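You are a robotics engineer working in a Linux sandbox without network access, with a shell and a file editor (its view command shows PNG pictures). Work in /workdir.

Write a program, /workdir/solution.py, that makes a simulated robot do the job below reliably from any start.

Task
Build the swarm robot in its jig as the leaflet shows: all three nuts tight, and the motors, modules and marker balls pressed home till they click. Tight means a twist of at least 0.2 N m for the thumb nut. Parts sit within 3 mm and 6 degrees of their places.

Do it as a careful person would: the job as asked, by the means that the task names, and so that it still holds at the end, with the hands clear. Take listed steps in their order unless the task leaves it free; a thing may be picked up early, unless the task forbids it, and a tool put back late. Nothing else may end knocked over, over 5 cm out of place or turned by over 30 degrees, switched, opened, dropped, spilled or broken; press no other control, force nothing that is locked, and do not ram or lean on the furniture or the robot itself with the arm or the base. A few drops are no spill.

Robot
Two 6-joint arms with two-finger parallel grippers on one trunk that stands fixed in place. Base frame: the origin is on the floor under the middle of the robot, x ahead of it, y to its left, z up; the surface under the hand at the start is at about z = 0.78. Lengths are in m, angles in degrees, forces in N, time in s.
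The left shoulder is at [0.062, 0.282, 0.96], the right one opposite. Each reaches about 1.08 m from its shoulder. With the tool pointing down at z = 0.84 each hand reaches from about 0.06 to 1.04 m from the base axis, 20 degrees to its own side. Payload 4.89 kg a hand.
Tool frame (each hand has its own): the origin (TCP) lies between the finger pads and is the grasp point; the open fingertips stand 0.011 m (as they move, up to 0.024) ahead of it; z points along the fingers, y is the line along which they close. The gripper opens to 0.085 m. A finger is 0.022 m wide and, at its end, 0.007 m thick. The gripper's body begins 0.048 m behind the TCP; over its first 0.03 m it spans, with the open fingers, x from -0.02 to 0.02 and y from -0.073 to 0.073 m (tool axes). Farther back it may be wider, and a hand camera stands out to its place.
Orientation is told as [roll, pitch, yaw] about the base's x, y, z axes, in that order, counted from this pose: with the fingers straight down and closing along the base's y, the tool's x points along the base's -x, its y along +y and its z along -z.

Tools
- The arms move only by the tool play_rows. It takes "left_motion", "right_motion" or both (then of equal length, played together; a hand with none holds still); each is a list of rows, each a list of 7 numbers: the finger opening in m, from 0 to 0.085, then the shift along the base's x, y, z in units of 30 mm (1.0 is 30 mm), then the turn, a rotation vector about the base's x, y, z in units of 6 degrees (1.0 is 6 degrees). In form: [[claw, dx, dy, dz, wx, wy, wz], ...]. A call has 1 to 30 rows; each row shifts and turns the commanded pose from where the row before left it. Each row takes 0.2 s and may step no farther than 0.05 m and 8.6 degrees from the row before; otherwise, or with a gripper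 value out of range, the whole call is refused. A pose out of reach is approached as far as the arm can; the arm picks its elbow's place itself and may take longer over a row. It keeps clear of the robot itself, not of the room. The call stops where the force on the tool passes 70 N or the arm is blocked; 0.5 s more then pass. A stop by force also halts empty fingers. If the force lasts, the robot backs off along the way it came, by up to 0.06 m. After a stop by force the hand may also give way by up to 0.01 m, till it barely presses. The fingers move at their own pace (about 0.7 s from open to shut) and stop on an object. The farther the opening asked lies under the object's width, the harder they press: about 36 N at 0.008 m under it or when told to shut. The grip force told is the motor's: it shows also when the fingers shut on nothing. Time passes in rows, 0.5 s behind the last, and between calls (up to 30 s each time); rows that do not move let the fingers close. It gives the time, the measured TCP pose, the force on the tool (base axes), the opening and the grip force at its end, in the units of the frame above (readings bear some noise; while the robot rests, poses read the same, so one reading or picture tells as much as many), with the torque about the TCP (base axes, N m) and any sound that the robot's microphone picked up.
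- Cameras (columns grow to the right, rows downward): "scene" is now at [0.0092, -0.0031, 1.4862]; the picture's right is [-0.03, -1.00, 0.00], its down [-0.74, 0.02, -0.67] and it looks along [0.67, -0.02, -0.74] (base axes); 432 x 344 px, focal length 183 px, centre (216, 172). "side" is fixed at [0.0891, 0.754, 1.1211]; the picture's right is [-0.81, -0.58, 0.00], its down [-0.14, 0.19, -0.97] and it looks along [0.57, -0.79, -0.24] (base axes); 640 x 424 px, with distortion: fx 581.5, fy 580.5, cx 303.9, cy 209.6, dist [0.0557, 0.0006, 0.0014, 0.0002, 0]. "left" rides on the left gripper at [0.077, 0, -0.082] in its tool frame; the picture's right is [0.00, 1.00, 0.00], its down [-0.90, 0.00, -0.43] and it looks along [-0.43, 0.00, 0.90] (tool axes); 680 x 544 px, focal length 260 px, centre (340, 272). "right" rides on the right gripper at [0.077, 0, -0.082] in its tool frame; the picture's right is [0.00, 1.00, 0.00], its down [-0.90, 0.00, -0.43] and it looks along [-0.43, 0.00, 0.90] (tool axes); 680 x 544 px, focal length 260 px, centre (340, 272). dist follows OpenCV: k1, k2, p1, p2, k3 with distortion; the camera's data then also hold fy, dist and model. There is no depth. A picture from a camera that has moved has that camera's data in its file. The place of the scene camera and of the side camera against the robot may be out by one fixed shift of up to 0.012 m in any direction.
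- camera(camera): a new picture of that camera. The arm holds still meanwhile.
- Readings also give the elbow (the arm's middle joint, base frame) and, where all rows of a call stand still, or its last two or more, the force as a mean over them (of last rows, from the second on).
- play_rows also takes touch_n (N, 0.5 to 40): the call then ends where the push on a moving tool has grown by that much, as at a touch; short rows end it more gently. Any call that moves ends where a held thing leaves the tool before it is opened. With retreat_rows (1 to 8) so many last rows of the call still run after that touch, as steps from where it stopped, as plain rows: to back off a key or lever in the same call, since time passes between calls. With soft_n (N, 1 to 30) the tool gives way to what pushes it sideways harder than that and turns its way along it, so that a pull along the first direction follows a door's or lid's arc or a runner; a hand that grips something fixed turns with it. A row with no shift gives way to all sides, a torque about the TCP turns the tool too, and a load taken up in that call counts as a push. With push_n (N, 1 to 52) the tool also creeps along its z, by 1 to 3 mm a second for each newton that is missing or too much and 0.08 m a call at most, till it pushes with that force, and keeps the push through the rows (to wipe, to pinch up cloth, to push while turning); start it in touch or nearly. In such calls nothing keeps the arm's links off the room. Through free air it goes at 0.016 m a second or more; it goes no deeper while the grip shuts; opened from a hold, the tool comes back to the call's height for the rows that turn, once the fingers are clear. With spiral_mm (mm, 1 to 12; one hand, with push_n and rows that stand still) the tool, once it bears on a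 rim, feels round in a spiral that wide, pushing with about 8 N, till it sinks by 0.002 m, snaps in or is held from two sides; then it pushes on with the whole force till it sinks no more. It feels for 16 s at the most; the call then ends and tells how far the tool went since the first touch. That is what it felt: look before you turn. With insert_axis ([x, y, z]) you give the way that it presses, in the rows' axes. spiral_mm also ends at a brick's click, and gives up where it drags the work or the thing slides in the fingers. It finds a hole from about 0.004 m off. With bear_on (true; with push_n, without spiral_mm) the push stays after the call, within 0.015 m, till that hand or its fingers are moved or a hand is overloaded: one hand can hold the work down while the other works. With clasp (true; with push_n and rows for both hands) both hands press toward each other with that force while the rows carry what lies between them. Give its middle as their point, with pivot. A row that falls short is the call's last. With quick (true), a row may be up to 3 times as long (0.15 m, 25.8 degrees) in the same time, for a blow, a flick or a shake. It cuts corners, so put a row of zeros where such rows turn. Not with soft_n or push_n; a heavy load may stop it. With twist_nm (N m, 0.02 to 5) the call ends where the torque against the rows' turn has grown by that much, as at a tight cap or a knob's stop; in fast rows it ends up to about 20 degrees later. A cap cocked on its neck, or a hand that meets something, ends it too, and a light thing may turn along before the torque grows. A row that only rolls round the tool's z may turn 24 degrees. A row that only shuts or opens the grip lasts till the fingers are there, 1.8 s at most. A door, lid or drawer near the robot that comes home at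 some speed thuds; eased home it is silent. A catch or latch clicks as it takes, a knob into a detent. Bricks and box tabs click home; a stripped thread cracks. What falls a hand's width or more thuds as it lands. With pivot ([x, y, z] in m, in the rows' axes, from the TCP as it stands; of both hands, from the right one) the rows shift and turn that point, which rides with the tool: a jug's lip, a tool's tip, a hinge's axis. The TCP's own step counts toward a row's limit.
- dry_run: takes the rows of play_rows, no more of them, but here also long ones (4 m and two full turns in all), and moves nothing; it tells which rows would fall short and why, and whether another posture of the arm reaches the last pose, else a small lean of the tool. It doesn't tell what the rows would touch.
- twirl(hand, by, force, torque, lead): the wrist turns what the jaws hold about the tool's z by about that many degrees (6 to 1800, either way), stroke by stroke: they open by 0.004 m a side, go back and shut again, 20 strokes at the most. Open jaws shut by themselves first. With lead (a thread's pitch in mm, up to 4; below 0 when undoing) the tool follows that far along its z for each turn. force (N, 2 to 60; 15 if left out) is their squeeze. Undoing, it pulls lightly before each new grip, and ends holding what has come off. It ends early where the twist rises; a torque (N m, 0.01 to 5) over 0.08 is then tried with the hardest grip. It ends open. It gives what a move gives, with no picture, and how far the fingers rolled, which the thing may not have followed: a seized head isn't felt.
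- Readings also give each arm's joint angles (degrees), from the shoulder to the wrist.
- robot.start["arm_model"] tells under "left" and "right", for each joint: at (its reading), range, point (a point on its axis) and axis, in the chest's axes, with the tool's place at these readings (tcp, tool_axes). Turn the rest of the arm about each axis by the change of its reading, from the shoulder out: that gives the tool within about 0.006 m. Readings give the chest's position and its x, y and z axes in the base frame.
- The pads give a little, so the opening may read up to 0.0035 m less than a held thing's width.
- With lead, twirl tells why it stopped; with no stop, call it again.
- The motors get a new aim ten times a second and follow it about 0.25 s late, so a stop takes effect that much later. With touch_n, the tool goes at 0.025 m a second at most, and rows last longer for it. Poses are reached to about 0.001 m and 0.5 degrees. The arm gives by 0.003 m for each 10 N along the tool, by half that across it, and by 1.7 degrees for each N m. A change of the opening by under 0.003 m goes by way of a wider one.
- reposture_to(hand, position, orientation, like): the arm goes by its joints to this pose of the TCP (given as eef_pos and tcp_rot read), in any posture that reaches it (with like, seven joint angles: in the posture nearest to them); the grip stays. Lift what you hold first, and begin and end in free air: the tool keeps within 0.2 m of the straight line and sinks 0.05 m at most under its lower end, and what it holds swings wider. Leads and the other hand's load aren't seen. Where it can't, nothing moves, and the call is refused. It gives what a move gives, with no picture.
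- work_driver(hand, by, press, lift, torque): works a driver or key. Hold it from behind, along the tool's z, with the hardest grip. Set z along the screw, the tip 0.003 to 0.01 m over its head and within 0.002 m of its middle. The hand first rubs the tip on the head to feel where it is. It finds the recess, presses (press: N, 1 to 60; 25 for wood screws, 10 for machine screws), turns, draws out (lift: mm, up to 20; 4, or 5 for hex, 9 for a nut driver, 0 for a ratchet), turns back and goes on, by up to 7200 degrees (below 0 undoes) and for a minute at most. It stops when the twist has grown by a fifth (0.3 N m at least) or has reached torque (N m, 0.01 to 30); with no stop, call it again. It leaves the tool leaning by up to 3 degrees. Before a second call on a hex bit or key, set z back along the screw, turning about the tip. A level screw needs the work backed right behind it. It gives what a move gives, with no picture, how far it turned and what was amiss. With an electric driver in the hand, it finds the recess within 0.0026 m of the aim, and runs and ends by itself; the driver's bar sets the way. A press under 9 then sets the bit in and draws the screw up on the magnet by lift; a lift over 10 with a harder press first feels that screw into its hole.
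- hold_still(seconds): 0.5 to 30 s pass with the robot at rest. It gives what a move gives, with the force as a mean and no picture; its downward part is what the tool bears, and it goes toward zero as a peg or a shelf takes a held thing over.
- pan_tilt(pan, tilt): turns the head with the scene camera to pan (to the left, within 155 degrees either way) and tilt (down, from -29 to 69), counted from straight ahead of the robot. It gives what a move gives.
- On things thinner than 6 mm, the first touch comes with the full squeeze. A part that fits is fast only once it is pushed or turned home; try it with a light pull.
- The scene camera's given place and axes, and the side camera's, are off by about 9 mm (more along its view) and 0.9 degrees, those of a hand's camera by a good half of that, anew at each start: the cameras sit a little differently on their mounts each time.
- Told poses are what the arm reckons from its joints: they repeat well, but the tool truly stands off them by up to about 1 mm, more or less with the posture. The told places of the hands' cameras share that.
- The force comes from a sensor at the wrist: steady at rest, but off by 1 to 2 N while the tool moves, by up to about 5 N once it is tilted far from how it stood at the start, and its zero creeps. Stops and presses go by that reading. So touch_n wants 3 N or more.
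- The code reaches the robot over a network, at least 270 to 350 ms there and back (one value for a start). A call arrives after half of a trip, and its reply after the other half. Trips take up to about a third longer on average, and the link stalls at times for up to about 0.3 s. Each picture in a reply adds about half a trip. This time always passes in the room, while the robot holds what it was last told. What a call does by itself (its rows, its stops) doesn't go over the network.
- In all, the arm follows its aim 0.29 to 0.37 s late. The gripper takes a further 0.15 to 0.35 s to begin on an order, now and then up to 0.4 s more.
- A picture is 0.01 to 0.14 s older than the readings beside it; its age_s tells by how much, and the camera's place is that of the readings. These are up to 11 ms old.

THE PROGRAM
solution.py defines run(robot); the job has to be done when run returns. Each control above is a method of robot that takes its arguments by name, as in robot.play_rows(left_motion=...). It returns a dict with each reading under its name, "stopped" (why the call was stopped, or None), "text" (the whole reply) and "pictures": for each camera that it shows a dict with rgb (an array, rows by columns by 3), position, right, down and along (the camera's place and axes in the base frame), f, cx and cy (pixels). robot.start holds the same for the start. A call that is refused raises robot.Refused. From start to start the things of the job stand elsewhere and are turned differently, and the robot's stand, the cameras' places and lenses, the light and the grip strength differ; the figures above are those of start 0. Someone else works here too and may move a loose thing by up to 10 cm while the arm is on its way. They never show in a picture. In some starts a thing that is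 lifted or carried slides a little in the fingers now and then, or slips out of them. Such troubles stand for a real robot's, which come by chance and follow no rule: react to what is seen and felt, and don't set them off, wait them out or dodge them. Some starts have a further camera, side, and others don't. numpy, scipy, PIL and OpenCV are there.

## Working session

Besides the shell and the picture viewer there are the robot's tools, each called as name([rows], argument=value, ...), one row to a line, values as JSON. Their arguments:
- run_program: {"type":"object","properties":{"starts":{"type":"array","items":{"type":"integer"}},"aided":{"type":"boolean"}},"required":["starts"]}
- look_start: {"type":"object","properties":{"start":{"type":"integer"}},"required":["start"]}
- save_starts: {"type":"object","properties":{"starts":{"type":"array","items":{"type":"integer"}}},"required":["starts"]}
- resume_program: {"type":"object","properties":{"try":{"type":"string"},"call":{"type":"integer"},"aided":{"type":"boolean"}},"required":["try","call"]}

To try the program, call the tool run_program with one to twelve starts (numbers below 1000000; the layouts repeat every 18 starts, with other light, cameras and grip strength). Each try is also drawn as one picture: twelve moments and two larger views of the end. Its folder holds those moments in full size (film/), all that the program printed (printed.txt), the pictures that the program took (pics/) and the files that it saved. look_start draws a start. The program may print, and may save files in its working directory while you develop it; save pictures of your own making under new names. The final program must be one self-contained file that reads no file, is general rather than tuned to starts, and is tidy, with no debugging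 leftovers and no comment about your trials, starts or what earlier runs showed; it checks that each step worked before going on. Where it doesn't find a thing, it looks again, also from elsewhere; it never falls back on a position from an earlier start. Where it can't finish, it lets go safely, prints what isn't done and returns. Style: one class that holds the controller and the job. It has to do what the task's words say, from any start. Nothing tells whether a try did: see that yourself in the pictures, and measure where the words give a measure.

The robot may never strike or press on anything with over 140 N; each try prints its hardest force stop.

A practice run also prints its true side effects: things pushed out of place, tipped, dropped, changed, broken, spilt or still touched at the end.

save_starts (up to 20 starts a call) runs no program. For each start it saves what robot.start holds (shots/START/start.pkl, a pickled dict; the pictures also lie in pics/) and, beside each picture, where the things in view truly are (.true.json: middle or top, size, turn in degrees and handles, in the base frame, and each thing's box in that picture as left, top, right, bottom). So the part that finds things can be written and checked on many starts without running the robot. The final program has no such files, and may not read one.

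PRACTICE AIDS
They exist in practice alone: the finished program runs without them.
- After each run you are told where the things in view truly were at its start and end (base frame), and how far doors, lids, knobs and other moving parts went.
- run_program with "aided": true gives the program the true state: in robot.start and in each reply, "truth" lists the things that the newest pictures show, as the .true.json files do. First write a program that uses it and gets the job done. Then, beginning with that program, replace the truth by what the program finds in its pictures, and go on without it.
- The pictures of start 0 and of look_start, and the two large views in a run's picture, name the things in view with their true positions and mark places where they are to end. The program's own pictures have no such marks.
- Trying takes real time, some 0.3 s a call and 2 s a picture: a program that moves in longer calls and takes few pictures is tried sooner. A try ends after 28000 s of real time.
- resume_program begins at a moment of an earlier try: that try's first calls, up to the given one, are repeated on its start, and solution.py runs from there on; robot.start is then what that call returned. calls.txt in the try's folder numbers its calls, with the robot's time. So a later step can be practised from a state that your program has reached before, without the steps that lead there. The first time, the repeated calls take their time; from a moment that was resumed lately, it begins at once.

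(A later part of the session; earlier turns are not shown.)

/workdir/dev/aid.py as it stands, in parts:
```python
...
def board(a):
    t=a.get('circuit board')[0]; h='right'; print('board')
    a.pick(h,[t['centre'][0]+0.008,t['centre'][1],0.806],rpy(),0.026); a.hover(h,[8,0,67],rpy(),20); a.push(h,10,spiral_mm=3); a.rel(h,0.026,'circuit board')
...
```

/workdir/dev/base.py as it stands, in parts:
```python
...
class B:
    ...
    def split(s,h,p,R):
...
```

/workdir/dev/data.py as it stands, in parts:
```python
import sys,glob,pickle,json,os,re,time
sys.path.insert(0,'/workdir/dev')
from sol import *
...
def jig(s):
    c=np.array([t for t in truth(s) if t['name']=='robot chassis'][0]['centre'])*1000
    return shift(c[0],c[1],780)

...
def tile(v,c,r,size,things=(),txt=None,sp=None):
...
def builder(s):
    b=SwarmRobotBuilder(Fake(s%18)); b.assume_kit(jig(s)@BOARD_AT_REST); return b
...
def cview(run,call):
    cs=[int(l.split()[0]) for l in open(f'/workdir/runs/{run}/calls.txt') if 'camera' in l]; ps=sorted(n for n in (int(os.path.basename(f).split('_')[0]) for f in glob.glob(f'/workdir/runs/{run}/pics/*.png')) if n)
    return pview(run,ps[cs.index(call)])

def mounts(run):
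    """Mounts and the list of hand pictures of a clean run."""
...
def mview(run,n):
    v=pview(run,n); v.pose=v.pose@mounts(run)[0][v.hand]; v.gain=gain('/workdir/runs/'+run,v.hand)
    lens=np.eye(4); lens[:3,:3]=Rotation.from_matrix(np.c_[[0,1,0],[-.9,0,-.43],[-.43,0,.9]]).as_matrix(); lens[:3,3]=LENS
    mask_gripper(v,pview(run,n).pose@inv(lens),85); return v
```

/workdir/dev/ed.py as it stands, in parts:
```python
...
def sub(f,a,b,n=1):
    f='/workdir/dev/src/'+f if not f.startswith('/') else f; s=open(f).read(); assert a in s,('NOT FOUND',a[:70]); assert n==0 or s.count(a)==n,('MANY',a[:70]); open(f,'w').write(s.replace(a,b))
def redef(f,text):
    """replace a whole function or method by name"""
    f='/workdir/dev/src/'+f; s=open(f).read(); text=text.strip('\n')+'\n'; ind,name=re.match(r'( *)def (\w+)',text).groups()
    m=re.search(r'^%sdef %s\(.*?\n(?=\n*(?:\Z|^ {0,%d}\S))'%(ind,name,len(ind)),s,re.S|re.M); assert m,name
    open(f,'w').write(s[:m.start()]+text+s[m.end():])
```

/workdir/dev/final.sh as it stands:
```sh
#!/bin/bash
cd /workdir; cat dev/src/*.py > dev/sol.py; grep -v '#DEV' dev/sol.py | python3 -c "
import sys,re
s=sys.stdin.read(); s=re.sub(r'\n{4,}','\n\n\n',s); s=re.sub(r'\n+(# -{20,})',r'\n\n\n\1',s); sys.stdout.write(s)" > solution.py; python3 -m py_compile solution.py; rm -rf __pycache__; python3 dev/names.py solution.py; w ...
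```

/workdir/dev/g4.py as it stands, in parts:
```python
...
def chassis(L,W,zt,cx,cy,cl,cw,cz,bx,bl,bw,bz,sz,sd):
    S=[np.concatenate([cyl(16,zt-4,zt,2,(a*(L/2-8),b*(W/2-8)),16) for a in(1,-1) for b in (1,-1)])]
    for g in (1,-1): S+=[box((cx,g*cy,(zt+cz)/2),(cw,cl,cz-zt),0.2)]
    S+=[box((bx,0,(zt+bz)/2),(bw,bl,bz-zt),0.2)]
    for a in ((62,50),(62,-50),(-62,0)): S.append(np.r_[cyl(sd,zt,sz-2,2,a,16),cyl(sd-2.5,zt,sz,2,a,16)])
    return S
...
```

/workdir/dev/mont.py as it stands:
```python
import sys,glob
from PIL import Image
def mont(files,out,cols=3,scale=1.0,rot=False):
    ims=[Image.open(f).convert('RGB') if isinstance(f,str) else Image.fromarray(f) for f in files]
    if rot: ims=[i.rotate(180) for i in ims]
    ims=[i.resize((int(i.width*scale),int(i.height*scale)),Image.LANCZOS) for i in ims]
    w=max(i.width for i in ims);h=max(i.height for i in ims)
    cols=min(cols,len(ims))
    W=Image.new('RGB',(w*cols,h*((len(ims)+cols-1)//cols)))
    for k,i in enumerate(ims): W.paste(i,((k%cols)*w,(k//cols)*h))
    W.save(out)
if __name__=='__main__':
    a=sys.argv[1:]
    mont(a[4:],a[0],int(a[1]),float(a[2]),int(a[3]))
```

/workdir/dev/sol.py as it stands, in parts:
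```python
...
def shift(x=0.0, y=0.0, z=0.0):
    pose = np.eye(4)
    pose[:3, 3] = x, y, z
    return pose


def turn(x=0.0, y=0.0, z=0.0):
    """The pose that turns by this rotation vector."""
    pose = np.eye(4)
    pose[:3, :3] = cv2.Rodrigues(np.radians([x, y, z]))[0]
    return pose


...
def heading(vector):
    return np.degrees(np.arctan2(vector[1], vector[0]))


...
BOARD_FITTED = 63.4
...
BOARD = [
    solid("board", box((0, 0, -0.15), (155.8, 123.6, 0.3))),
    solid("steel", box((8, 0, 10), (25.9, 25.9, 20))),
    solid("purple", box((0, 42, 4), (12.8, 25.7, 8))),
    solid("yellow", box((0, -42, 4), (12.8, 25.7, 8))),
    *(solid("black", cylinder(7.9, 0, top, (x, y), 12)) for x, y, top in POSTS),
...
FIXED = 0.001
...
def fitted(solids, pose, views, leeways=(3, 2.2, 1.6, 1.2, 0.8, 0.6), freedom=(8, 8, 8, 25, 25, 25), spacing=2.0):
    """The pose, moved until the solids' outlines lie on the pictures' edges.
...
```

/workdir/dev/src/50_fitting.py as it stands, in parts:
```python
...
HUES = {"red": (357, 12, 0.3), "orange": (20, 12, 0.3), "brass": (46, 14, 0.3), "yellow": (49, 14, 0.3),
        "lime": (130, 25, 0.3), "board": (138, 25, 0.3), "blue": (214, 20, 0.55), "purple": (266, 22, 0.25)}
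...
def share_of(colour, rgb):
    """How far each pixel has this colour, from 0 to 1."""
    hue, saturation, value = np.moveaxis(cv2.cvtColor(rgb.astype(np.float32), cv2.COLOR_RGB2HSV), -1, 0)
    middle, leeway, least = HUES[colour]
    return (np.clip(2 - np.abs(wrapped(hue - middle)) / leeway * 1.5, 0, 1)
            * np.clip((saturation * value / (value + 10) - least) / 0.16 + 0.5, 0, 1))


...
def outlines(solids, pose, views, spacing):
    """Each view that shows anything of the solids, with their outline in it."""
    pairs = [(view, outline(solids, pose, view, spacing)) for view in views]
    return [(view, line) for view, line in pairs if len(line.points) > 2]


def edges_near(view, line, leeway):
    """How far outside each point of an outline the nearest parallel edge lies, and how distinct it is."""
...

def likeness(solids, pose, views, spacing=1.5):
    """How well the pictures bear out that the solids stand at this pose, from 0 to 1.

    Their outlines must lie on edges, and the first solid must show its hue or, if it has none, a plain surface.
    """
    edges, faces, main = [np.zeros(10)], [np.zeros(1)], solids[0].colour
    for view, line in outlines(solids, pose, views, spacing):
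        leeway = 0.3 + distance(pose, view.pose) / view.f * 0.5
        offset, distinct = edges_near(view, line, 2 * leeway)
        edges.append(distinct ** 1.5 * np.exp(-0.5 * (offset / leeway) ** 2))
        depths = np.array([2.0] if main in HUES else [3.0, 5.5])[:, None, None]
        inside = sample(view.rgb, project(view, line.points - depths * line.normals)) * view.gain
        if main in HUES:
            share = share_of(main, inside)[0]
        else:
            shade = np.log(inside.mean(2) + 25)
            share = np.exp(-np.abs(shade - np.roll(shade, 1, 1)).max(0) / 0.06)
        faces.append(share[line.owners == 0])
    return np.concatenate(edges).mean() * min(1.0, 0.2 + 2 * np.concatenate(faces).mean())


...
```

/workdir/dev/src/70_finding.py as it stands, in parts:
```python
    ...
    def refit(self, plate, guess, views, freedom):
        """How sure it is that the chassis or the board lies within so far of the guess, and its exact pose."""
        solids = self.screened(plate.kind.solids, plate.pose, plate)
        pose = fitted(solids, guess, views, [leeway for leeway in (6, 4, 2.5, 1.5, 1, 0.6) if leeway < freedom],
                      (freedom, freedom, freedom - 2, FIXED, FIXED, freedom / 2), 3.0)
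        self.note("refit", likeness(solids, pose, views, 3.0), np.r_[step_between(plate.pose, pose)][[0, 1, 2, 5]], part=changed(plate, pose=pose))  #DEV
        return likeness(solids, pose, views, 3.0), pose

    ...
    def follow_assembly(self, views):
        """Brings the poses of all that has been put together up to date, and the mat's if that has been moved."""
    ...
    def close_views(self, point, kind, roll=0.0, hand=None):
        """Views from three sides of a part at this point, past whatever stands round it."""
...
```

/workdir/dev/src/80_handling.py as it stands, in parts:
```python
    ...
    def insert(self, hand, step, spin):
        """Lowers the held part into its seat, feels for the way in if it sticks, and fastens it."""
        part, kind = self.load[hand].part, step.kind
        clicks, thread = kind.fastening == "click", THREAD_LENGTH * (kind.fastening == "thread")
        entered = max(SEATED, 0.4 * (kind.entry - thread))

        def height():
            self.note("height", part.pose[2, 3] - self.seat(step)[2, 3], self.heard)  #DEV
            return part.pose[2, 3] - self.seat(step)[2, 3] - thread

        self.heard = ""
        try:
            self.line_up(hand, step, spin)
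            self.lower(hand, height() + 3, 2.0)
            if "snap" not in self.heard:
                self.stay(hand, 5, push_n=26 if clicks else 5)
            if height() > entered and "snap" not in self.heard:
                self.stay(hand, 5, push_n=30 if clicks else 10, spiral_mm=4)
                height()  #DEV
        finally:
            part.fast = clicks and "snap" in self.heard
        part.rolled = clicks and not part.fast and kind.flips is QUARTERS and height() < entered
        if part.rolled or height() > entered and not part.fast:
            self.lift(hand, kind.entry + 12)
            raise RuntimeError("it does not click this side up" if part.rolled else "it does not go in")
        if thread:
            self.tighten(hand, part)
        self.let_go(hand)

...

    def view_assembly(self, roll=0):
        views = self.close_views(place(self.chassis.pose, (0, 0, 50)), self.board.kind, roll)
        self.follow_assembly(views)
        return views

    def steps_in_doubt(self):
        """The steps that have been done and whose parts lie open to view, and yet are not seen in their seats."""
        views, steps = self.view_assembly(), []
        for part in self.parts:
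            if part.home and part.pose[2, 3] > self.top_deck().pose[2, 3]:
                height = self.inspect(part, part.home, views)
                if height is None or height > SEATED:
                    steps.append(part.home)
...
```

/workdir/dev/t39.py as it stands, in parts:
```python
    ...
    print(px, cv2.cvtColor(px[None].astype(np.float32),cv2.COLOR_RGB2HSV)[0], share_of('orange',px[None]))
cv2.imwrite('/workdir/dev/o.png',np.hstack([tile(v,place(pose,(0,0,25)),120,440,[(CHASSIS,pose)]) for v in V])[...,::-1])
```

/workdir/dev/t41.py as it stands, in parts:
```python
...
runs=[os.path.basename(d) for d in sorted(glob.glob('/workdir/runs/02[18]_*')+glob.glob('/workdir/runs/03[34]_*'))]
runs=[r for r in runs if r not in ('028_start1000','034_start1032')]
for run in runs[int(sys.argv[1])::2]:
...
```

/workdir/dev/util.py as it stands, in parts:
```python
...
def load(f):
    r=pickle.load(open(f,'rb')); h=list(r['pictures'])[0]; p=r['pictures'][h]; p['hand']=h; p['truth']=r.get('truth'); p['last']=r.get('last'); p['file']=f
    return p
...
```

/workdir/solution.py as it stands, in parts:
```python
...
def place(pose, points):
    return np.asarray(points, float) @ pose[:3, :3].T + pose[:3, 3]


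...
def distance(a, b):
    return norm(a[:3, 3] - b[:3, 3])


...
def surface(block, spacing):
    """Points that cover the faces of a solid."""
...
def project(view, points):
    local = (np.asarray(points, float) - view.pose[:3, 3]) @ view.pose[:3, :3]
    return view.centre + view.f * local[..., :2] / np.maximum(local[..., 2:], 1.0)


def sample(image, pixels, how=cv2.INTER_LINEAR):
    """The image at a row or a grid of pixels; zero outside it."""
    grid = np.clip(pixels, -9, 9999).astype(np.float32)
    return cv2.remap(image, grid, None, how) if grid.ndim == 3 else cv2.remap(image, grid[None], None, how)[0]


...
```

```bash
cd /workdir && python3 - <<'E'
import sys; sys.path.insert(0,'dev')
from ed import *
redef('50_fitting.py','''
def likeness(solids, pose, views):
    """How well the pictures bear out that the solids stand at this pose, from 0 to 1.

    Their outlines must lie on edges, and the first solid must show its hue or, if it has none, a plain surface.
    """
    lines, faces, main = outlines(solids, pose, views, 1.5), [np.zeros(1)], solids[0].colour
    for view, line in lines:
        depths = np.array([2.0] if main in HUES else [3.0, 5.5])[:, None, None]
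        inside = sample(view.rgb, project(view, line.points - depths * line.normals)) * view.gain
        if main in HUES:
            share = share_of(main, inside)[0]
        else:
            shade = np.log(inside.mean(2) + 25)
            share = np.exp(-np.abs(shade - np.roll(shade, 1, 1)).max(0) / 0.06)
        faces.append(share[line.owners == 0])
    return edge_match(lines, pose) * min(1.0, 0.2 + 2 * np.concatenate(faces).mean())
''')
sub('50_fitting.py','''def likeness(solids''','''def edge_match(lines, pose):
    """How well the outlines of a thing at this pose lie on the edges in their views, from 0 to 1."""
    edges = [np.zeros(10)]
    for view, line in lines:
        leeway = 0.3 + distance(pose, view.pose) / view.f * 0.5
        offset, distinct = edges_near(view, line, 2 * leeway)
        edges.append(distinct ** 1.5 * np.exp(-0.5 * (offset / leeway) ** 2))
    return np.concatenate(edges).mean()


def likeness(solids''')
sub('70_finding.py','likeness(solids, pose, views, 3.0)','edge_match(outlines(solids, pose, views, 3.0), pose)',2)
redef('80_handling.py','''
    def view_assembly(self, roll=0):
        """Views that show what has been put together; other sides and the other camera are tried if need be."""
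        for further, hand in ((0, None), (70, "left"), (-70, "right")):
            try:
                views = self.close_views(place(self.chassis.pose, (0, 0, 50)), self.board.kind, roll + further, hand)
                self.follow_assembly(views)
                return views
            except self.setbacks as setback:
                print(f"Looking again: {setback}.")
        raise RuntimeError("the jig was not found")
''')
sub('80_handling.py','if height() > entered and "snap" not in self.heard:','if (clicks or height() > entered) and "snap" not in self.heard:')
E
dev/final.sh; diff dev/good/sol_033.py solution.py
```

```text
long: []
1598 solution.py
554c554,564
< def likeness(solids, pose, views, spacing=1.5):
---
> def edge_match(lines, pose):
>     """How well the outlines of a thing at this pose lie on the edges in their views, from 0 to 1."""
>     edges = [np.zeros(10)]
>     for view, line in lines:
>         leeway = 0.3 + distance(pose, view.pose) / view.f * 0.5
>         offset, distinct = edges_near(view, line, 2 * leeway)
>         edges.append(distinct ** 1.5 * np.exp(-0.5 * (offset / leeway) ** 2))
>     return np.concatenate(edges).mean()
> 
> 
> def likeness(solids, pose, views):
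559,563c569,570
<     edges, faces, main = [np.zeros(10)], [np.zeros(1)], solids[0].colour
<     for view, line in outlines(solids, pose, views, spacing):
<         leeway = 0.3 + distance(pose, view.pose) / view.f * 0.5
<         offset, distinct = edges_near(view, line, 2 * leeway)
<         edges.append(distinct ** 1.5 * np.exp(-0.5 * (offset / leeway) ** 2))
---
>     lines, faces, main = outlines(solids, pose, views, 1.5), [np.zeros(1)], solids[0].colour
>     for view, line in lines:
572c579
<     return np.concatenate(edges).mean() * min(1.0, 0.2 + 2 * np.concatenate(faces).mean())
---
>     return edge_match(lines, pose) * min(1.0, 0.2 + 2 * np.concatenate(faces).mean())
1062c1069
<         return likeness(solids, pose, views, 3.0), pose
---
>         return edge_match(outlines(solids, pose, views, 3.0), pose), pose
1409c1416
<             if height() > entered and "snap" not in self.heard:
---
>             if (clicks or height() > entered) and "snap" not in self.heard:
1487,1489c1494,1502
<         views = self.close_views(place(self.chassis.pose, (0, 0, 50)), self.board.kind, roll)
<         self.follow_assembly(views)
<         return views
---
>         """Views that show what has been put together; other sides and the other camera are tried if need be."""
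>         for further, hand in ((0, None), (70, "left"), (-70, "right")):
>             try:
>                 views = self.close_views(place(self.chassis.pose, (0, 0, 50)), self.board.kind, roll + further, hand)
>                 self.follow_assembly(views)
>                 return views
>             except self.setbacks as setback:
>                 print(f"Looking again: {setback}.")
>         raise RuntimeError("the jig was not found")
```

```bash
cd /workdir && cat > dev/t42.py <<'E'
import sys; sys.path.insert(0,'/workdir/dev')
from data import *
for run in ['021_start210','028_start1002','028_start1005','033_start1012','033_start1020','034_start1030','034_start1034','021_start208']:
    J=jig(int(run.split('start')[1]))@shift(z=BOARD_FITTED); V=[mview(run,n) for n in mounts(run)[1][-3:]]
    F=lambda g: fitted(BOARD,g,V,(6,4,2.5,1.5,1,.6),(7,7,5,FIXED,FIXED,3.5),3.0); S=lambda p: edge_match(outlines(BOARD,p,V,3.0),p)
    pose=F(J); wrong=[F(J@shift(x,y)@turn(z=a)) for x,y,a in ((25,0,0),(0,25,0),(-40,0,0),(0,-73,0),(30,30,0),(0,0,20))]
    wrong=[w for w in wrong if distance(w,pose)>3 or abs(heading(w[:3,0]))>3]
    print(run,f'{distance(pose,J):.1f} true {S(pose):.2f} wrong {max(map(S,wrong)):.2f}')
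run='034_start1032'; b=builder(1032); V=[mview(run,n) for n in mounts(run)[1][:3]]; b.follow_assembly(V); print(b.chassis.pose[:3,3])
E
python3 dev/t42.py
```

```text
021_start210 2.0 true 0.48 wrong 0.22
028_start1002 2.3 true 0.46 wrong 0.22
028_start1005 1.2 true 0.45 wrong 0.23
033_start1012 1.2 true 0.48 wrong 0.21
033_start1020 1.7 true 0.47 wrong 0.21
034_start1030 1.2 true 0.47 wrong 0.22
034_start1034 1.2 true 0.44 wrong 0.23
021_start208 0.8 true 0.48 wrong 0.21
[630.25  30.73 779.82]
```

run_program(starts=[1032,1035,1036,1037,1038,1039,1040,1041,1042,1043,1044,1049])

```text
start 1032: the program ran to its end; ended at 1604 s after 570 calls; force stops 0; side effects: none; picture: runs/037_start1032/film.png
truly, at the start (base frame, m): battery pack middle [0.612, 0.2, 0.8], turned -119.0 degrees; spacer middle [0.751, 0.161, 0.807], turned 8.0 degrees; spacer middle [0.604, -0.068, 0.807], turned -147.0 degrees; spacer middle [0.64, 0.415, 0.807], turned 150.0 degrees; circuit board middle [0.63, -0.155, 0.82], turned -90.0 degrees; gear motor middle [0.717, 0.382, 0.805], turned 145.0 degrees; gear motor middle [0.701, -0.38, 0.801], turned 24.0 degrees; thumb nut middle [0.52, 0.266, 0.796], turned 146.0 degrees; thumb nut middle [0.47, 0.007, 0.787], turned -122.0 degrees; thumb nut middle [0.742, 0.005, 0.796], turned -168.0 degrees; radio module middle [0.67, 0.136, 0.803], turned -180.0 degrees; sensor module middle [0.542, -0.365, 0.803], turned -84.0 degrees; marker ball middle [0.525, -0.086, 0.802], turned 129.0 degrees; marker ball middle [0.609, -0.306, 0.802], turned -95.0 degrees; marker ball middle [0.476, -0.063, 0.793], turned -8.0 degrees; robot chassis middle [0.63, 0.03, 0.823], turned -90.0 degrees
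truly, at the end (base frame, m): battery pack middle [0.662, 0.031, 0.817], turned -90.0 degrees; spacer middle [0.692, 0.081, 0.823], turned 37.0 degrees; spacer middle [0.692, -0.019, 0.823], turned -86.0 degrees; spacer middle [0.568, 0.031, 0.823], turned 112.0 degrees; circuit board middle [0.631, 0.031, 0.862], turned -90.0 degrees; gear motor middle [0.608, 0.078, 0.816], turned -90.0 degrees; gear motor middle [0.608, -0.016, 0.816], turned -90.0 degrees; thumb nut middle [0.568, 0.031, 0.85], turned 42.0 degrees; thumb nut middle [0.692, -0.019, 0.85], turned -138.0 degrees; thumb nut middle [0.692, 0.081, 0.85], turned 100.0 degrees; radio module middle [0.631, 0.073, 0.859], turned -90.0 degrees; sensor module middle [0.631, -0.01, 0.859], turned 90.0 degrees; marker ball middle [0.699, 0.031, 0.883], turned 132.0 degrees; marker ball middle [0.569, -0.021, 0.889], turned -62.0 degrees; marker ball middle [0.569, 0.083, 0.877], turned -18.0 degrees
The swarm robot is built.

start 1035: the program ran to its end; ended at 2053 s after 803 calls; force stops 0; side effects: none; picture: runs/037_start1035/film.png
truly, at the start (base frame, m): battery pack middle [0.653, 0.353, 0.8], turned 36.0 degrees; spacer middle [0.471, 0.187, 0.798], turned -101.0 degrees; spacer middle [0.581, 0.09, 0.807], turned -30.0 degrees; spacer middle [0.648, 0.442, 0.798], turned -162.0 degrees; circuit board middle [0.63, -0.205, 0.82], turned -90.0 degrees; gear motor middle [0.727, 0.14, 0.805], turned 109.0 degrees; gear motor middle [0.521, -0.4, 0.801], turned -81.0 degrees; thumb nut middle [0.488, 0.33, 0.789], turned 154.0 degrees; thumb nut middle [0.663, 0.097, 0.796], turned -43.0 degrees; thumb nut middle [0.491, 0.232, 0.791], turned 99.0 degrees; radio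 module middle [0.486, 0.059, 0.794], turned 69.0 degrees; sensor module middle [0.697, -0.445, 0.794], turned -10.0 degrees; marker ball middle [0.475, -0.178, 0.793], turned 94.0 degrees; marker ball middle [0.461, -0.408, 0.793], turned -38.0 degrees; marker ball middle [0.716, -0.304, 0.802], turned -141.0 degrees; robot chassis middle [0.63, -0.02, 0.823], turned -90.0 degrees
truly, at the end (base frame, m): battery pack middle [0.661, -0.02, 0.817], turned -90.0 degrees; spacer middle [0.691, -0.07, 0.823], turned -116.0 degrees; spacer middle [0.691, 0.03, 0.823], turned 72.0 degrees; spacer middle [0.568, -0.021, 0.823], turned 148.0 degrees; circuit board middle [0.629, -0.02, 0.862], turned -90.0 degrees; gear motor middle [0.607, 0.027, 0.816], turned -90.0 degrees; gear motor middle [0.607, -0.067, 0.816], turned -90.0 degrees; thumb nut middle [0.567, -0.02, 0.85], turned 68.0 degrees; thumb nut middle [0.691, 0.03, 0.85], turned 6.0 degrees; thumb nut middle [0.691, -0.07, 0.85], turned -67.0 degrees; radio module middle [0.629, 0.021, 0.859], turned 90.0 degrees; sensor module middle [0.629, -0.063, 0.859], turned 90.0 degrees; marker ball middle [0.697, -0.02, 0.883], turned 97.0 degrees; marker ball middle [0.567, -0.073, 0.889], turned 2.0 degrees; marker ball middle [0.567, 0.031, 0.877], turned -110.0 degrees
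Trying the blue motor again: it does not click this side up.
Trying the blue motor again: it does not click this side up.
Trying the blue motor again: it does not click this side up.
Trying the blue motor again: it does not click this side up.
The swarm robot is built.

start 1036: the program ran to its end; ended at 1637 s after 593 calls; force stops 0; side effects: none; picture: runs/037_start1036/film.png
truly, at the start (base frame, m): battery pack middle [0.703, 0.409, 0.8], turned 63.0 degrees; spacer middle [0.626, 0.12, 0.807], turned -31.0 degrees; spacer middle [0.55, 0.391, 0.807], turned 31.0 degrees; spacer middle [0.473, 0.194, 0.807], turned 83.0 degrees; circuit board middle [0.58, -0.155, 0.82], turned -90.0 degrees; gear motor middle [0.444, 0.317, 0.801], turned -57.0 degrees; gear motor middle [0.613, -0.426, 0.796], turned -30.0 degrees; thumb nut middle [0.629, 0.415, 0.796], turned 146.0 degrees; thumb nut middle [0.699, 0.097, 0.796], turned 75.0 degrees; thumb nut middle [0.632, 0.163, 0.796], turned -83.0 degrees; radio module middle [0.454, 0.16, 0.803], turned -141.0 degrees; sensor module middle [0.546, -0.403, 0.794], turned 68.0 degrees; marker ball middle [0.604, -0.354, 0.802], turned -122.0 degrees; marker ball middle [0.416, -0.305, 0.793], turned -179.0 degrees; marker ball middle [0.705, -0.434, 0.793], turned -107.0 degrees; robot chassis middle [0.58, 0.03, 0.823], turned -90.0 degrees
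truly, at the end (base frame, m): battery pack middle [0.613, 0.029, 0.817], turned -90.0 degrees; spacer middle [0.642, 0.079, 0.823], turned 9.0 degrees; spacer middle [0.519, 0.03, 0.823], turned 11.0 degrees; spacer middle [0.642, -0.021, 0.823], turned 27.0 degrees; circuit board middle [0.581, 0.03, 0.862], turned -91.0 degrees; gear motor middle [0.559, 0.077, 0.816], turned -91.0 degrees; gear motor middle [0.558, -0.017, 0.816], turned -91.0 degrees; thumb nut middle [0.518, 0.03, 0.85], turned 35.0 degrees; thumb nut middle [0.643, 0.079, 0.85], turned 17.0 degrees; thumb nut middle [0.642, -0.021, 0.85], turned -125.0 degrees; radio module middle [0.581, 0.071, 0.859], turned 89.0 degrees; sensor module middle [0.58, -0.012, 0.859], turned 89.0 degrees; marker ball middle [0.649, 0.028, 0.883], turned -87.0 degrees; marker ball middle [0.519, 0.083, 0.877], turned -143.0 degrees; marker ball middle [0.518, -0.021, 0.889], turned -68.0 degrees
Trying the spacer again: it slipped out of the fingers.
The swarm robot is built.

start 1037: the program ran to its end; ended at 2385 s after 892 calls; force stops 0; side effects: none; picture: runs/037_start1037/film.png
truly, at the start (base frame, m): battery pack middle [0.582, 0.263, 0.8], turned 118.0 degrees; spacer middle [0.63, 0.1, 0.807], turned 26.0 degrees; spacer middle [0.416, 0.074, 0.807], turned 155.0 degrees; spacer middle [0.387, 0.395, 0.787], turned -135.0 degrees; circuit board middle [0.53, -0.205, 0.82], turned -90.0 degrees; gear motor middle [0.462, 0.397, 0.796], turned -178.0 degrees; gear motor middle [0.566, -0.478, 0.796], turned 0.0 degrees; thumb nut middle [0.649, -0.025, 0.796], turned 92.0 degrees; thumb nut middle [0.388, 0.266, 0.789], turned -170.0 degrees; thumb nut middle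 [0.493, 0.181, 0.796], turned 6.0 degrees; radio module middle [0.41, 0.222, 0.803], turned -100.0 degrees; sensor module middle [0.407, -0.283, 0.803], turned 167.0 degrees; marker ball middle [0.645, -0.149, 0.802], turned 83.0 degrees; marker ball middle [0.385, -0.237, 0.793], turned 77.0 degrees; marker ball middle [0.387, -0.099, 0.793], turned -3.0 degrees; robot chassis middle [0.53, -0.02, 0.823], turned -90.0 degrees
truly, at the end (base frame, m): battery pack middle [0.564, -0.019, 0.817], turned -90.0 degrees; spacer middle [0.593, 0.031, 0.823], turned 61.0 degrees; spacer middle [0.593, -0.069, 0.823], turned 152.0 degrees; spacer middle [0.469, -0.019, 0.823], turned -106.0 degrees; circuit board middle [0.531, -0.018, 0.862], turned -90.0 degrees; gear motor middle [0.509, 0.028, 0.817], turned -91.0 degrees; gear motor middle [0.509, -0.066, 0.816], turned -90.0 degrees; thumb nut middle [0.593, 0.031, 0.85], turned 79.0 degrees; thumb nut middle [0.469, -0.019, 0.85], turned 99.0 degrees; thumb nut middle [0.593, -0.069, 0.85], turned -68.0 degrees; radio module middle [0.531, 0.024, 0.859], turned -90.0 degrees; sensor module middle [0.531, -0.06, 0.859], turned -90.0 degrees; marker ball middle [0.599, -0.018, 0.883], turned 118.0 degrees; marker ball middle [0.469, -0.07, 0.889], turned 96.0 degrees; marker ball middle [0.469, 0.034, 0.877], turned -8.0 degrees
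Trying the battery again: it slipped out of the fingers.
Stopping: the marker ball could not be fitted. Not done: marker ball.

start 1038: the program ran to its end; ended at 1660 s after 608 calls; force stops 0; side effects: none; picture: runs/037_start1038/film.png
truly, at the start (base frame, m): battery pack middle [0.493, 0.116, 0.799], turned 117.0 degrees; spacer middle [0.49, 0.352, 0.798], turned 115.0 degrees; spacer middle [0.679, 0.361, 0.807], turned -149.0 degrees; spacer middle [0.529, -0.109, 0.807], turned -36.0 degrees; circuit board middle [0.63, -0.205, 0.82], turned -90.0 degrees; gear motor middle [0.665, 0.25, 0.805], turned 0.0 degrees; gear motor middle [0.492, -0.357, 0.801], turned -4.0 degrees; thumb nut middle [0.573, 0.1, 0.796], turned 120.0 degrees; thumb nut middle [0.531, 0.269, 0.796], turned 107.0 degrees; thumb nut middle [0.561, 0.393, 0.792], turned -174.0 degrees; radio module middle [0.742, 0.067, 0.803], turned 82.0 degrees; sensor module middle [0.514, -0.3, 0.803], turned -116.0 degrees; marker ball middle [0.684, -0.452, 0.793], turned 149.0 degrees; marker ball middle [0.496, -0.455, 0.793], turned -15.0 degrees; marker ball middle [0.586, -0.352, 0.802], turned -124.0 degrees; robot chassis middle [0.63, -0.02, 0.823], turned -90.0 degrees
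truly, at the end (base frame, m): battery pack middle [0.663, -0.02, 0.817], turned -89.0 degrees; spacer middle [0.569, -0.02, 0.823], turned 81.0 degrees; spacer middle [0.693, -0.07, 0.823], turned 177.0 degrees; spacer middle [0.692, 0.03, 0.823], turned -18.0 degrees; circuit board middle [0.63, -0.02, 0.862], turned -90.0 degrees; gear motor middle [0.608, 0.027, 0.816], turned -90.0 degrees; gear motor middle [0.609, -0.067, 0.816], turned -90.0 degrees; thumb nut middle [0.692, 0.03, 0.85], turned 126.0 degrees; thumb nut middle [0.693, -0.07, 0.85], turned 17.0 degrees; thumb nut middle [0.568, -0.02, 0.85], turned -170.0 degrees; radio module middle [0.63, 0.022, 0.859], turned 90.0 degrees; sensor module middle [0.63, -0.062, 0.859], turned -90.0 degrees; marker ball middle [0.568, -0.072, 0.889], turned -179.0 degrees; marker ball middle [0.568, 0.032, 0.877], turned 42.0 degrees; marker ball middle [0.698, -0.02, 0.883], turned -105.0 degrees
Trying the thumb nut again: it is no longer where it was.
The swarm robot is built.

start 1039: the program ran to its end; ended at 2025 s after 637 calls; force stops 0; side effects: none; picture: runs/037_start1039/film.png
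truly, at the start (base frame, m): battery pack middle [0.691, 0.533, 0.791], turned -14.0 degrees; spacer middle [0.598, 0.525, 0.798], turned 129.0 degrees; spacer middle [0.465, 0.093, 0.807], turned 61.0 degrees; spacer middle [0.431, -0.017, 0.798], turned 65.0 degrees; circuit board middle [0.58, -0.105, 0.82], turned -90.0 degrees; gear motor middle [0.618, 0.342, 0.805], turned 89.0 degrees; gear motor middle [0.504, -0.361, 0.796], turned -69.0 degrees; thumb nut middle [0.621, 0.451, 0.796], turned -139.0 degrees; thumb nut middle [0.518, 0.228, 0.796], turned 11.0 degrees; thumb nut middle [0.551, 0.297, 0.796], turned 176.0 degrees; radio module middle [0.674, 0.22, 0.803], turned 41.0 degrees; sensor module middle [0.457, -0.284, 0.803], turned -113.0 degrees; marker ball middle [0.47, -0.01, 0.802], turned 26.0 degrees; marker ball middle [0.663, -0.211, 0.802], turned 101.0 degrees; marker ball middle [0.686, -0.17, 0.802], turned 127.0 degrees; robot chassis middle [0.58, 0.08, 0.823], turned -90.0 degrees
truly, at the end (base frame, m): battery pack middle [0.613, 0.08, 0.817], turned -90.0 degrees; spacer middle [0.518, 0.08, 0.823], turned 79.0 degrees; spacer middle [0.642, 0.13, 0.823], turned 104.0 degrees; spacer middle [0.642, 0.029, 0.823], turned 63.0 degrees; circuit board middle [0.58, 0.08, 0.862], turned -90.0 degrees; gear motor middle [0.558, 0.127, 0.816], turned -90.0 degrees; gear motor middle [0.558, 0.033, 0.816], turned -90.0 degrees; thumb nut middle [0.518, 0.08, 0.85], turned 106.0 degrees; thumb nut middle [0.642, 0.13, 0.85], turned -83.0 degrees; thumb nut middle [0.642, 0.03, 0.85], turned 89.0 degrees; radio module middle [0.58, 0.122, 0.859], turned -90.0 degrees; sensor module middle [0.58, 0.038, 0.859], turned -91.0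 degrees; marker ball middle [0.648, 0.08, 0.883], turned -4.0 degrees; marker ball middle [0.518, 0.028, 0.889], turned 92.0 degrees; marker ball middle [0.518, 0.132, 0.877], turned -147.0 degrees
Trying the thumb nut again: it is no longer where it was.
Trying the marker ball again: it slipped out of the fingers.
The swarm robot is built.

start 1040: the program ran to its end; ended at 2205 s after 882 calls; force stops 0; side effects: none; picture: runs/037_start1040/film.png
truly, at the start (base frame, m): battery pack middle [0.675, 0.417, 0.8], turned -7.0 degrees; spacer middle [0.544, 0.5, 0.787], turned -162.0 degrees; spacer middle [0.712, 0.468, 0.807], turned -140.0 degrees; spacer middle [0.524, 0.159, 0.798], turned -47.0 degrees; circuit board middle [0.68, -0.105, 0.82], turned -90.0 degrees; gear motor middle [0.544, 0.408, 0.801], turned 173.0 degrees; gear motor middle [0.549, -0.233, 0.801], turned -31.0 degrees; thumb nut middle [0.775, 0.35, 0.796], turned -94.0 degrees; thumb nut middle [0.659, 0.226, 0.796], turned 113.0 degrees; thumb nut middle [0.555, 0.323, 0.796], turned 178.0 degrees; radio module middle [0.645, 0.469, 0.803], turned -176.0 degrees; sensor module middle [0.694, -0.347, 0.786], turned -167.0 degrees; marker ball middle [0.809, -0.153, 0.802], turned -82.0 degrees; marker ball middle [0.659, -0.234, 0.802], turned 94.0 degrees; marker ball middle [0.525, 0.019, 0.793], turned 53.0 degrees; robot chassis middle [0.68, 0.08, 0.823], turned -90.0 degrees
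truly, at the end (base frame, m): battery pack middle [0.712, 0.079, 0.817], turned -90.0 degrees; spacer middle [0.617, 0.08, 0.823], turned -31.0 degrees; spacer middle [0.741, 0.029, 0.823], turned -161.0 degrees; spacer middle [0.741, 0.129, 0.823], turned -22.0 degrees; circuit board middle [0.68, 0.079, 0.862], turned -90.0 degrees; gear motor middle [0.657, 0.127, 0.816], turned -90.0 degrees; gear motor middle [0.657, 0.033, 0.816], turned -90.0 degrees; thumb nut middle [0.741, 0.03, 0.85], turned 164.0 degrees; thumb nut middle [0.741, 0.13, 0.85], turned 59.0 degrees; thumb nut middle [0.617, 0.08, 0.85], turned 79.0 degrees; radio module middle [0.68, 0.121, 0.859], turned 90.0 degrees; sensor module middle [0.679, 0.038, 0.859], turned 90.0 degrees; marker ball middle [0.618, 0.132, 0.877], turned -8.0 degrees; marker ball middle [0.617, 0.028, 0.889], turned 118.0 degrees; marker ball middle [0.748, 0.079, 0.883], turned 50.0 degrees
Trying the spacer again: it slipped out of the fingers.
Trying the circuit board again: it slipped out of the fingers.
Looking again: the right arm was stopped (stopped in row 1 (right hand): the held thing left the tool; the commanded pose is now the measured one).
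Trying the marker ball again: it is no longer where it was.
The swarm robot is built.

start 1041: the program ran to its end; ended at 1651 s after 585 calls; force stops 0; side effects: none; picture: runs/037_start1041/film.png
truly, at the start (base frame, m): battery pack middle [0.527, 0.314, 0.791], turned -83.0 degrees; spacer middle [0.748, 0.529, 0.807], turned -170.0 degrees; spacer middle [0.683, 0.233, 0.807], turned -100.0 degrees; spacer middle [0.689, 0.317, 0.807], turned -105.0 degrees; circuit board middle [0.68, -0.055, 0.82], turned -90.0 degrees; gear motor middle [0.723, 0.415, 0.805], turned -158.0 degrees; gear motor middle [0.775, -0.309, 0.796], turned -129.0 degrees; thumb nut middle [0.644, 0.442, 0.796], turned -80.0 degrees; thumb nut middle [0.605, 0.228, 0.796], turned 27.0 degrees; thumb nut middle [0.541, 0.239, 0.79], turned 81.0 degrees; radio module middle [0.658, 0.562, 0.794], turned -54.0 degrees; sensor module middle [0.523, -0.109, 0.786], turned -83.0 degrees; marker ball middle [0.561, -0.25, 0.802], turned -168.0 degrees; marker ball middle [0.632, -0.324, 0.793], turned -68.0 degrees; marker ball middle [0.803, -0.167, 0.802], turned 27.0 degrees; robot chassis middle [0.68, 0.13, 0.823], turned -90.0 degrees
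truly, at the end (base frame, m): battery pack middle [0.713, 0.129, 0.817], turned -90.0 degrees; spacer middle [0.618, 0.13, 0.823], turned 151.0 degrees; spacer middle [0.743, 0.179, 0.823], turned -131.0 degrees; spacer middle [0.742, 0.079, 0.823], turned -121.0 degrees; circuit board middle [0.681, 0.129, 0.862], turned -90.0 degrees; gear motor middle [0.659, 0.177, 0.816], turned -90.0 degrees; gear motor middle [0.658, 0.083, 0.816], turned -90.0 degrees; thumb nut middle [0.618, 0.13, 0.85], turned -151.0 degrees; thumb nut middle [0.743, 0.179, 0.85], turned 40.0 degrees; thumb nut middle [0.742, 0.08, 0.85], turned 43.0 degrees; radio module middle [0.681, 0.171, 0.859], turned -91.0 degrees; sensor module middle [0.68, 0.087, 0.859], turned 90.0 degrees; marker ball middle [0.619, 0.182, 0.877], turned -123.0 degrees; marker ball middle [0.618, 0.078, 0.889], turned -37.0 degrees; marker ball middle [0.749, 0.129, 0.883], turned 42.0 degrees
The swarm robot is built.

start 1042: the program ran to its end; ended at 1786 s after 640 calls; force stops 0; side effects: none; picture: runs/037_start1042/film.png
truly, at the start (base frame, m): battery pack middle [0.626, 0.175, 0.8], turned 40.0 degrees; spacer middle [0.569, 0.353, 0.787], turned 4.0 degrees; spacer middle [0.424, 0.058, 0.798], turned -48.0 degrees; spacer middle [0.59, 0.394, 0.787], turned 160.0 degrees; circuit board middle [0.58, -0.255, 0.82], turned -90.0 degrees; gear motor middle [0.514, 0.344, 0.801], turned -95.0 degrees; gear motor middle [0.514, -0.52, 0.796], turned -166.0 degrees; thumb nut middle [0.436, 0.114, 0.787], turned 180.0 degrees; thumb nut middle [0.483, 0.236, 0.796], turned -125.0 degrees; thumb nut middle [0.696, -0.019, 0.796], turned -49.0 degrees; radio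 module middle [0.451, 0.158, 0.803], turned -93.0 degrees; sensor module middle [0.652, -0.492, 0.794], turned 4.0 degrees; marker ball middle [0.55, -0.434, 0.802], turned -123.0 degrees; marker ball middle [0.423, -0.296, 0.793], turned -22.0 degrees; marker ball middle [0.425, -0.144, 0.793], turned 34.0 degrees; robot chassis middle [0.58, -0.07, 0.823], turned -90.0 degrees
truly, at the end (base frame, m): battery pack middle [0.613, -0.071, 0.817], turned -90.0 degrees; spacer middle [0.642, -0.12, 0.823], turned -35.0 degrees; spacer middle [0.643, -0.021, 0.823], turned -62.0 degrees; spacer middle [0.519, -0.071, 0.823], turned -137.0 degrees; circuit board middle [0.58, -0.071, 0.862], turned -90.0 degrees; gear motor middle [0.559, -0.023, 0.816], turned -90.0 degrees; gear motor middle [0.559, -0.117, 0.816], turned -90.0 degrees; thumb nut middle [0.643, -0.12, 0.85], turned 96.0 degrees; thumb nut middle [0.519, -0.07, 0.85], turned 158.0 degrees; thumb nut middle [0.643, -0.02, 0.85], turned -16.0 degrees; radio module middle [0.58, -0.029, 0.859], turned -90.0 degrees; sensor module middle [0.58, -0.113, 0.859], turned 90.0 degrees; marker ball middle [0.518, -0.123, 0.889], turned -95.0 degrees; marker ball middle [0.518, -0.019, 0.877], turned 17.0 degrees; marker ball middle [0.648, -0.071, 0.883], turned 44.0 degrees
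The swarm robot is built.

start 1043: the program ran to its end; ended at 1672 s after 577 calls; force stops 0; side effects: none; picture: runs/037_start1043/film.png
truly, at the start (base frame, m): battery pack middle [0.82, 0.44, 0.797], turned 5.0 degrees; spacer middle [0.583, 0.02, 0.798], turned -80.0 degrees; spacer middle [0.83, 0.319, 0.807], turned 101.0 degrees; spacer middle [0.607, -0.122, 0.807], turned -165.0 degrees; circuit board middle [0.73, -0.155, 0.82], turned -90.0 degrees; gear motor middle [0.654, 0.269, 0.805], turned 79.0 degrees; gear motor middle [0.6, -0.342, 0.801], turned -178.0 degrees; thumb nut middle [0.63, 0.415, 0.796], turned 90.0 degrees; thumb nut middle [0.84, 0.097, 0.796], turned 120.0 degrees; thumb nut middle [0.686, 0.143, 0.796], turned 31.0 degrees; radio module middle [0.813, 0.386, 0.803], turned -162.0 degrees; sensor module middle [0.637, -0.425, 0.794], turned -74.0 degrees; marker ball middle [0.572, -0.265, 0.793], turned 149.0 degrees; marker ball middle [0.572, -0.056, 0.793], turned -125.0 degrees; marker ball middle [0.61, -0.073, 0.802], turned 0.0 degrees; robot chassis middle [0.73, 0.03, 0.823], turned -90.0 degrees
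truly, at the end (base frame, m): battery pack middle [0.763, 0.029, 0.817], turned -91.0 degrees; spacer middle [0.793, 0.079, 0.823], turned -45.0 degrees; spacer middle [0.668, 0.03, 0.823], turned 83.0 degrees; spacer middle [0.792, -0.021, 0.823], turned 168.0 degrees; circuit board middle [0.73, 0.03, 0.862], turned -91.0 degrees; gear motor middle [0.709, 0.077, 0.816], turned -90.0 degrees; gear motor middle [0.708, -0.017, 0.816], turned -90.0 degrees; thumb nut middle [0.668, 0.03, 0.85], turned -25.0 degrees; thumb nut middle [0.793, 0.079, 0.85], turned 60.0 degrees; thumb nut middle [0.792, -0.021, 0.85], turned 18.0 degrees; radio module middle [0.731, 0.071, 0.859], turned 90.0 degrees; sensor module middle [0.73, -0.012, 0.859], turned 90.0 degrees; marker ball middle [0.668, -0.021, 0.889], turned -178.0 degrees; marker ball middle [0.669, 0.083, 0.877], turned -116.0 degrees; marker ball middle [0.798, 0.029, 0.883], turned -14.0 degrees
The swarm robot is built.

start 1044: the program ran to its end; ended at 2164 s after 678 calls; force stops 0; side effects: none; picture: runs/037_start1044/film.png
truly, at the start (base frame, m): battery pack middle [0.685, 0.324, 0.8], turned -166.0 degrees; spacer middle [0.833, 0.124, 0.787], turned -90.0 degrees; spacer middle [0.788, 0.052, 0.807], turned -62.0 degrees; spacer middle [0.802, 0.261, 0.807], turned -138.0 degrees; circuit board middle [0.68, -0.205, 0.82], turned -90.0 degrees; gear motor middle [0.541, 0.307, 0.801], turned -165.0 degrees; gear motor middle [0.565, -0.392, 0.806], turned 110.0 degrees; thumb nut middle [0.526, 0.108, 0.787], turned -78.0 degrees; thumb nut middle [0.52, -0.046, 0.787], turned -125.0 degrees; thumb nut middle [0.646, 0.418, 0.787], turned 120.0 degrees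; radio module middle [0.54, 0.178, 0.794], turned 73.0 degrees; sensor module middle [0.779, -0.438, 0.794], turned -168.0 degrees; marker ball middle [0.642, -0.357, 0.802], turned 110.0 degrees; marker ball middle [0.666, -0.434, 0.789], turned 175.0 degrees; marker ball middle [0.789, -0.095, 0.802], turned 114.0 degrees; robot chassis middle [0.68, -0.02, 0.823], turned -90.0 degrees
truly, at the end (base frame, m): battery pack middle [0.712, -0.019, 0.817], turned -91.0 degrees; spacer middle [0.742, -0.07, 0.823], turned -117.0 degrees; spacer middle [0.742, 0.03, 0.823], turned -43.0 degrees; spacer middle [0.618, -0.019, 0.823], turned -167.0 degrees; circuit board middle [0.681, -0.019, 0.862], turned -91.0 degrees; gear motor middle [0.658, 0.027, 0.816], turned -90.0 degrees; gear motor middle [0.658, -0.067, 0.816], turned -90.0 degrees; thumb nut middle [0.742, 0.03, 0.85], turned -161.0 degrees; thumb nut middle [0.742, -0.07, 0.85], turned 65.0 degrees; thumb nut middle [0.618, -0.019, 0.85], turned 0.0 degrees; radio module middle [0.681, 0.023, 0.859], turned 89.0 degrees; sensor module middle [0.68, -0.061, 0.859], turned -91.0 degrees; marker ball middle [0.619, 0.034, 0.877], turned 147.0 degrees; marker ball middle [0.618, -0.07, 0.889], turned -8.0 degrees; marker ball middle [0.749, -0.02, 0.883], turned 141.0 degrees
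Trying the blue motor again: it does not click this side up.
The swarm robot is built.

start 1049: the program ran to its end; ended at 1979 s after 729 calls; force stops 0; side effects: none; picture: runs/037_start1049/film.png
truly, at the start (base frame, m): battery pack middle [0.639, 0.506, 0.796], turned 61.0 degrees; spacer middle [0.852, 0.165, 0.807], turned -130.0 degrees; spacer middle [0.857, 0.061, 0.807], turned 142.0 degrees; spacer middle [0.617, 0.103, 0.807], turned -88.0 degrees; circuit board middle [0.73, -0.105, 0.82], turned -90.0 degrees; gear motor middle [0.669, 0.376, 0.805], turned 6.0 degrees; gear motor middle [0.838, -0.334, 0.801], turned 119.0 degrees; thumb nut middle [0.578, 0.326, 0.787], turned -59.0 degrees; thumb nut middle [0.591, 0.276, 0.789], turned -169.0 degrees; thumb nut middle [0.73, 0.425, 0.796], turned 47.0 degrees; radio module middle [0.72, 0.511, 0.794], turned -177.0 degrees; sensor module middle [0.58, -0.333, 0.794], turned 81.0 degrees; marker ball middle [0.584, 0.02, 0.793], turned 86.0 degrees; marker ball middle [0.586, -0.04, 0.789], turned -74.0 degrees; marker ball middle [0.632, -0.376, 0.793], turned -55.0 degrees; robot chassis middle [0.73, 0.08, 0.823], turned -90.0 degrees
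truly, at the end (base frame, m): battery pack middle [0.763, 0.079, 0.817], turned -90.0 degrees; spacer middle [0.792, 0.129, 0.823], turned -87.0 degrees; spacer middle [0.792, 0.029, 0.823], turned 136.0 degrees; spacer middle [0.668, 0.081, 0.823], turned -87.0 degrees; circuit board middle [0.731, 0.08, 0.862], turned -90.0 degrees; gear motor middle [0.709, 0.127, 0.816], turned -90.0 degrees; gear motor middle [0.708, 0.033, 0.816], turned -90.0 degrees; thumb nut middle [0.792, 0.03, 0.85], turned -164.0 degrees; thumb nut middle [0.793, 0.13, 0.85], turned 148.0 degrees; thumb nut middle [0.668, 0.08, 0.85], turned -60.0 degrees; radio module middle [0.731, 0.122, 0.859], turned 90.0 degrees; sensor module middle [0.731, 0.039, 0.859], turned 90.0 degrees; marker ball middle [0.799, 0.08, 0.883], turned 73.0 degrees; marker ball middle [0.669, 0.133, 0.877], turned 114.0 degrees; marker ball middle [0.669, 0.029, 0.889], turned -6.0 degrees
Trying the red motor again: it does not click this side up.
Trying the marker ball again: it slipped out of the fingers.
The swarm robot is built.
```

```bash
cd /workdir && cp solution.py dev/good/sol_037.py && cp -r dev/src dev/good/src_037; cat > dev/seq.py <<'E'
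import sys; sys.path.insert(0,'/workdir/dev')
import glob,json,os,numpy as np
run,a,b=sys.argv[1],int(sys.argv[2]),int(sys.argv[3])
L=[l.split() for l in open(f'/workdir/runs/{run}/calls.txt')]
P=sorted((int(os.path.basename(f).split('_')[0]),f) for f in glob.glob(f'/workdir/runs/{run}/pics/*.png')); P=iter([p for p in P if p[0]])
t=0;out=[]
for l in L:
    n=int(l[0]); s=f'{float(l[1])-t:.1f}'+('' if l[3]=='play_rows' else l[3][0]); t=float(l[1])
    if l[3]=='camera':
        k,f=next(P); s=f'[{n}{f.split("_")[-1][0]} '+','.join(str(int(x*1000)) for x in json.load(open(f[:-3]+'json'))['position'])+']'
    if a<=n<=b: out.append(s)
print(' '.join(out))
E
python3 dev/seq.py 037_start1037 590 720
```

```text
[590r 591,-123,1034] 2.4 [592r 439,-94,1034] 3.0 [594r 301,-40,945] 2.7 [596r 385,-202,945] 2.4 [598r 232,-179,945] 3.5 1.5 [601r 324,-140,922] 1.6 2.4 2.3 1.7 1.4 3.5 1.4 [609r 402,-4,997] 1.7 2.4 2.1 1.8 1.3 2.0 [616r 374,78,1028] 2.6 [618r 480,-70,1027] 2.5 [620r 325,-68,1028] 2.7 [622r 322,-154,945] 2.7 [624r 348,-334,945] 2.2 [626r 254,-255,946] 3.5 1.3 [629r 310,-249,921] 1.6 2.4 2.4 1.6 1.4 3.9 1.4 [637r 402,-108,1008] 1.7 2.0 1.9 10.1 2.0 1.9 1.5 2.0 [646r 383,-10,1040] 2.6 [648r 463,-174,1041] 2.3 [650r 311,-148,1041] 3.0 1.4 2.7 2.3 2.9 1.8 1.8 1.9 [659r 383,-11,1041] 2.7 [661r 463,-175,1040] 2.4 [663r 311,-147,1041] 3.1 1.5 2.6 2.3 3.1 1.8 1.8 2.0 [672r 383,-10,1041] 2.7 [674r 463,-174,1041] 2.4 [676r 311,-147,1041] 3.0 1.5 2.8 2.2 2.9 1.8 1.9 2.5 [685r 384,-11,1041] 2.7 [687r 464,-175,1041] 2.4 [689r 312,-147,1041] 2.5 1.5 2.7 2.2 3.0 1.8 1.8 2.0 [698r 384,-12,1040] 2.6 [700r 464,-176,1041] 2.5 [702r 312,-148,1041] 3.4 1.4 2.7 2.2 2.9 1.8 1.8 1.9 [711r 384,-10,1040] 2.6 [713r 464,-174,1040] 2.4 [715r 312,-147,1040] 2.4 1.5 2.7 2.3 2.9
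```

```bash
cd /workdir && python3 dev/seq.py 037_start1035 100 215; python3 - <<'E'
import sys; sys.path.insert(0,'dev')
from data import *
ims=[]
run='037_start1037'
for c in (609,637):
    v=cview(run,c); im=cv2.resize(v.rgb[270:370,290:390],(340,340),interpolation=cv2.INTER_CUBIC); im=(255*(im/255)**0.7).astype(np.uint8); cv2.putText(im,f'{c} {v.hand}',(3,14),0,0.45,(255,255,0),1); ims.append(im)
for c in (646,650):
    ims.append(tile(cview(run,c),np.array([469,-70,885.]),35,340,txt=str(c)))
cv2.imwrite('dev/o.png',np.vstack([np.hstack(ims[i:i+4]) for i in range(0,len(ims),4)])[...,::-1])
E
```

```text
[100l 399,3,946] 2.2 [102l 327,139,945] 4.2 [104l 695,243,953] 2.7 [106l 656,65,953] 2.3 [108l 553,180,953] 3.3 1.7 [111l 692,236,918] 1.7 2.3 2.1 1.5 1.4 5.3 2.3 [119l 604,-50,936] 1.6 2.4 2.0 1.7 1.1 4.2 [126l 596,131,964] 2.4 [128l 521,-34,963] 2.3 [130l 445,99,964] 4.0 2.7 [133r 497,-299,946] 2.6 [135r 451,-476,945] 2.3 [137r 353,-356,945] 3.4 1.5 [140r 507,-319,924] 1.6 2.3 2.2 1.5 1.6 5.1 2.3 [148r 609,12,935] 1.5 1.7 1.9 9.7 1.7 1.4 4.4 2.6 2.2 1.9 1.7 1.1 2.0 [162r 488,10,1004] 2.7 [164r 667,-114,1004] 2.5 [166r 497,-171,1004] 3.6 3.0 [169l 490,250,955] 2.5 [171l 544,75,956] 2.2 [173l 403,124,956] 5.5 1.7 [176l 510,288,866] 1.5 2.3 2.5 1.5 1.3 7.0 2.5 2.9 2.9 1.9 1.7 1.2 2.9 [190l 490,249,953] 2.4 [192l 544,75,953] 2.3 [194l 402,124,953] 3.7 4.9 1.7 [198r 524,183,947] 1.4 2.4 1.9 1.5 1.3 4.7 2.3 [206r 605,-139,935] 1.5 1.8 1.9 17.2 1.7 1.3 1.4 4.2 2.7
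```

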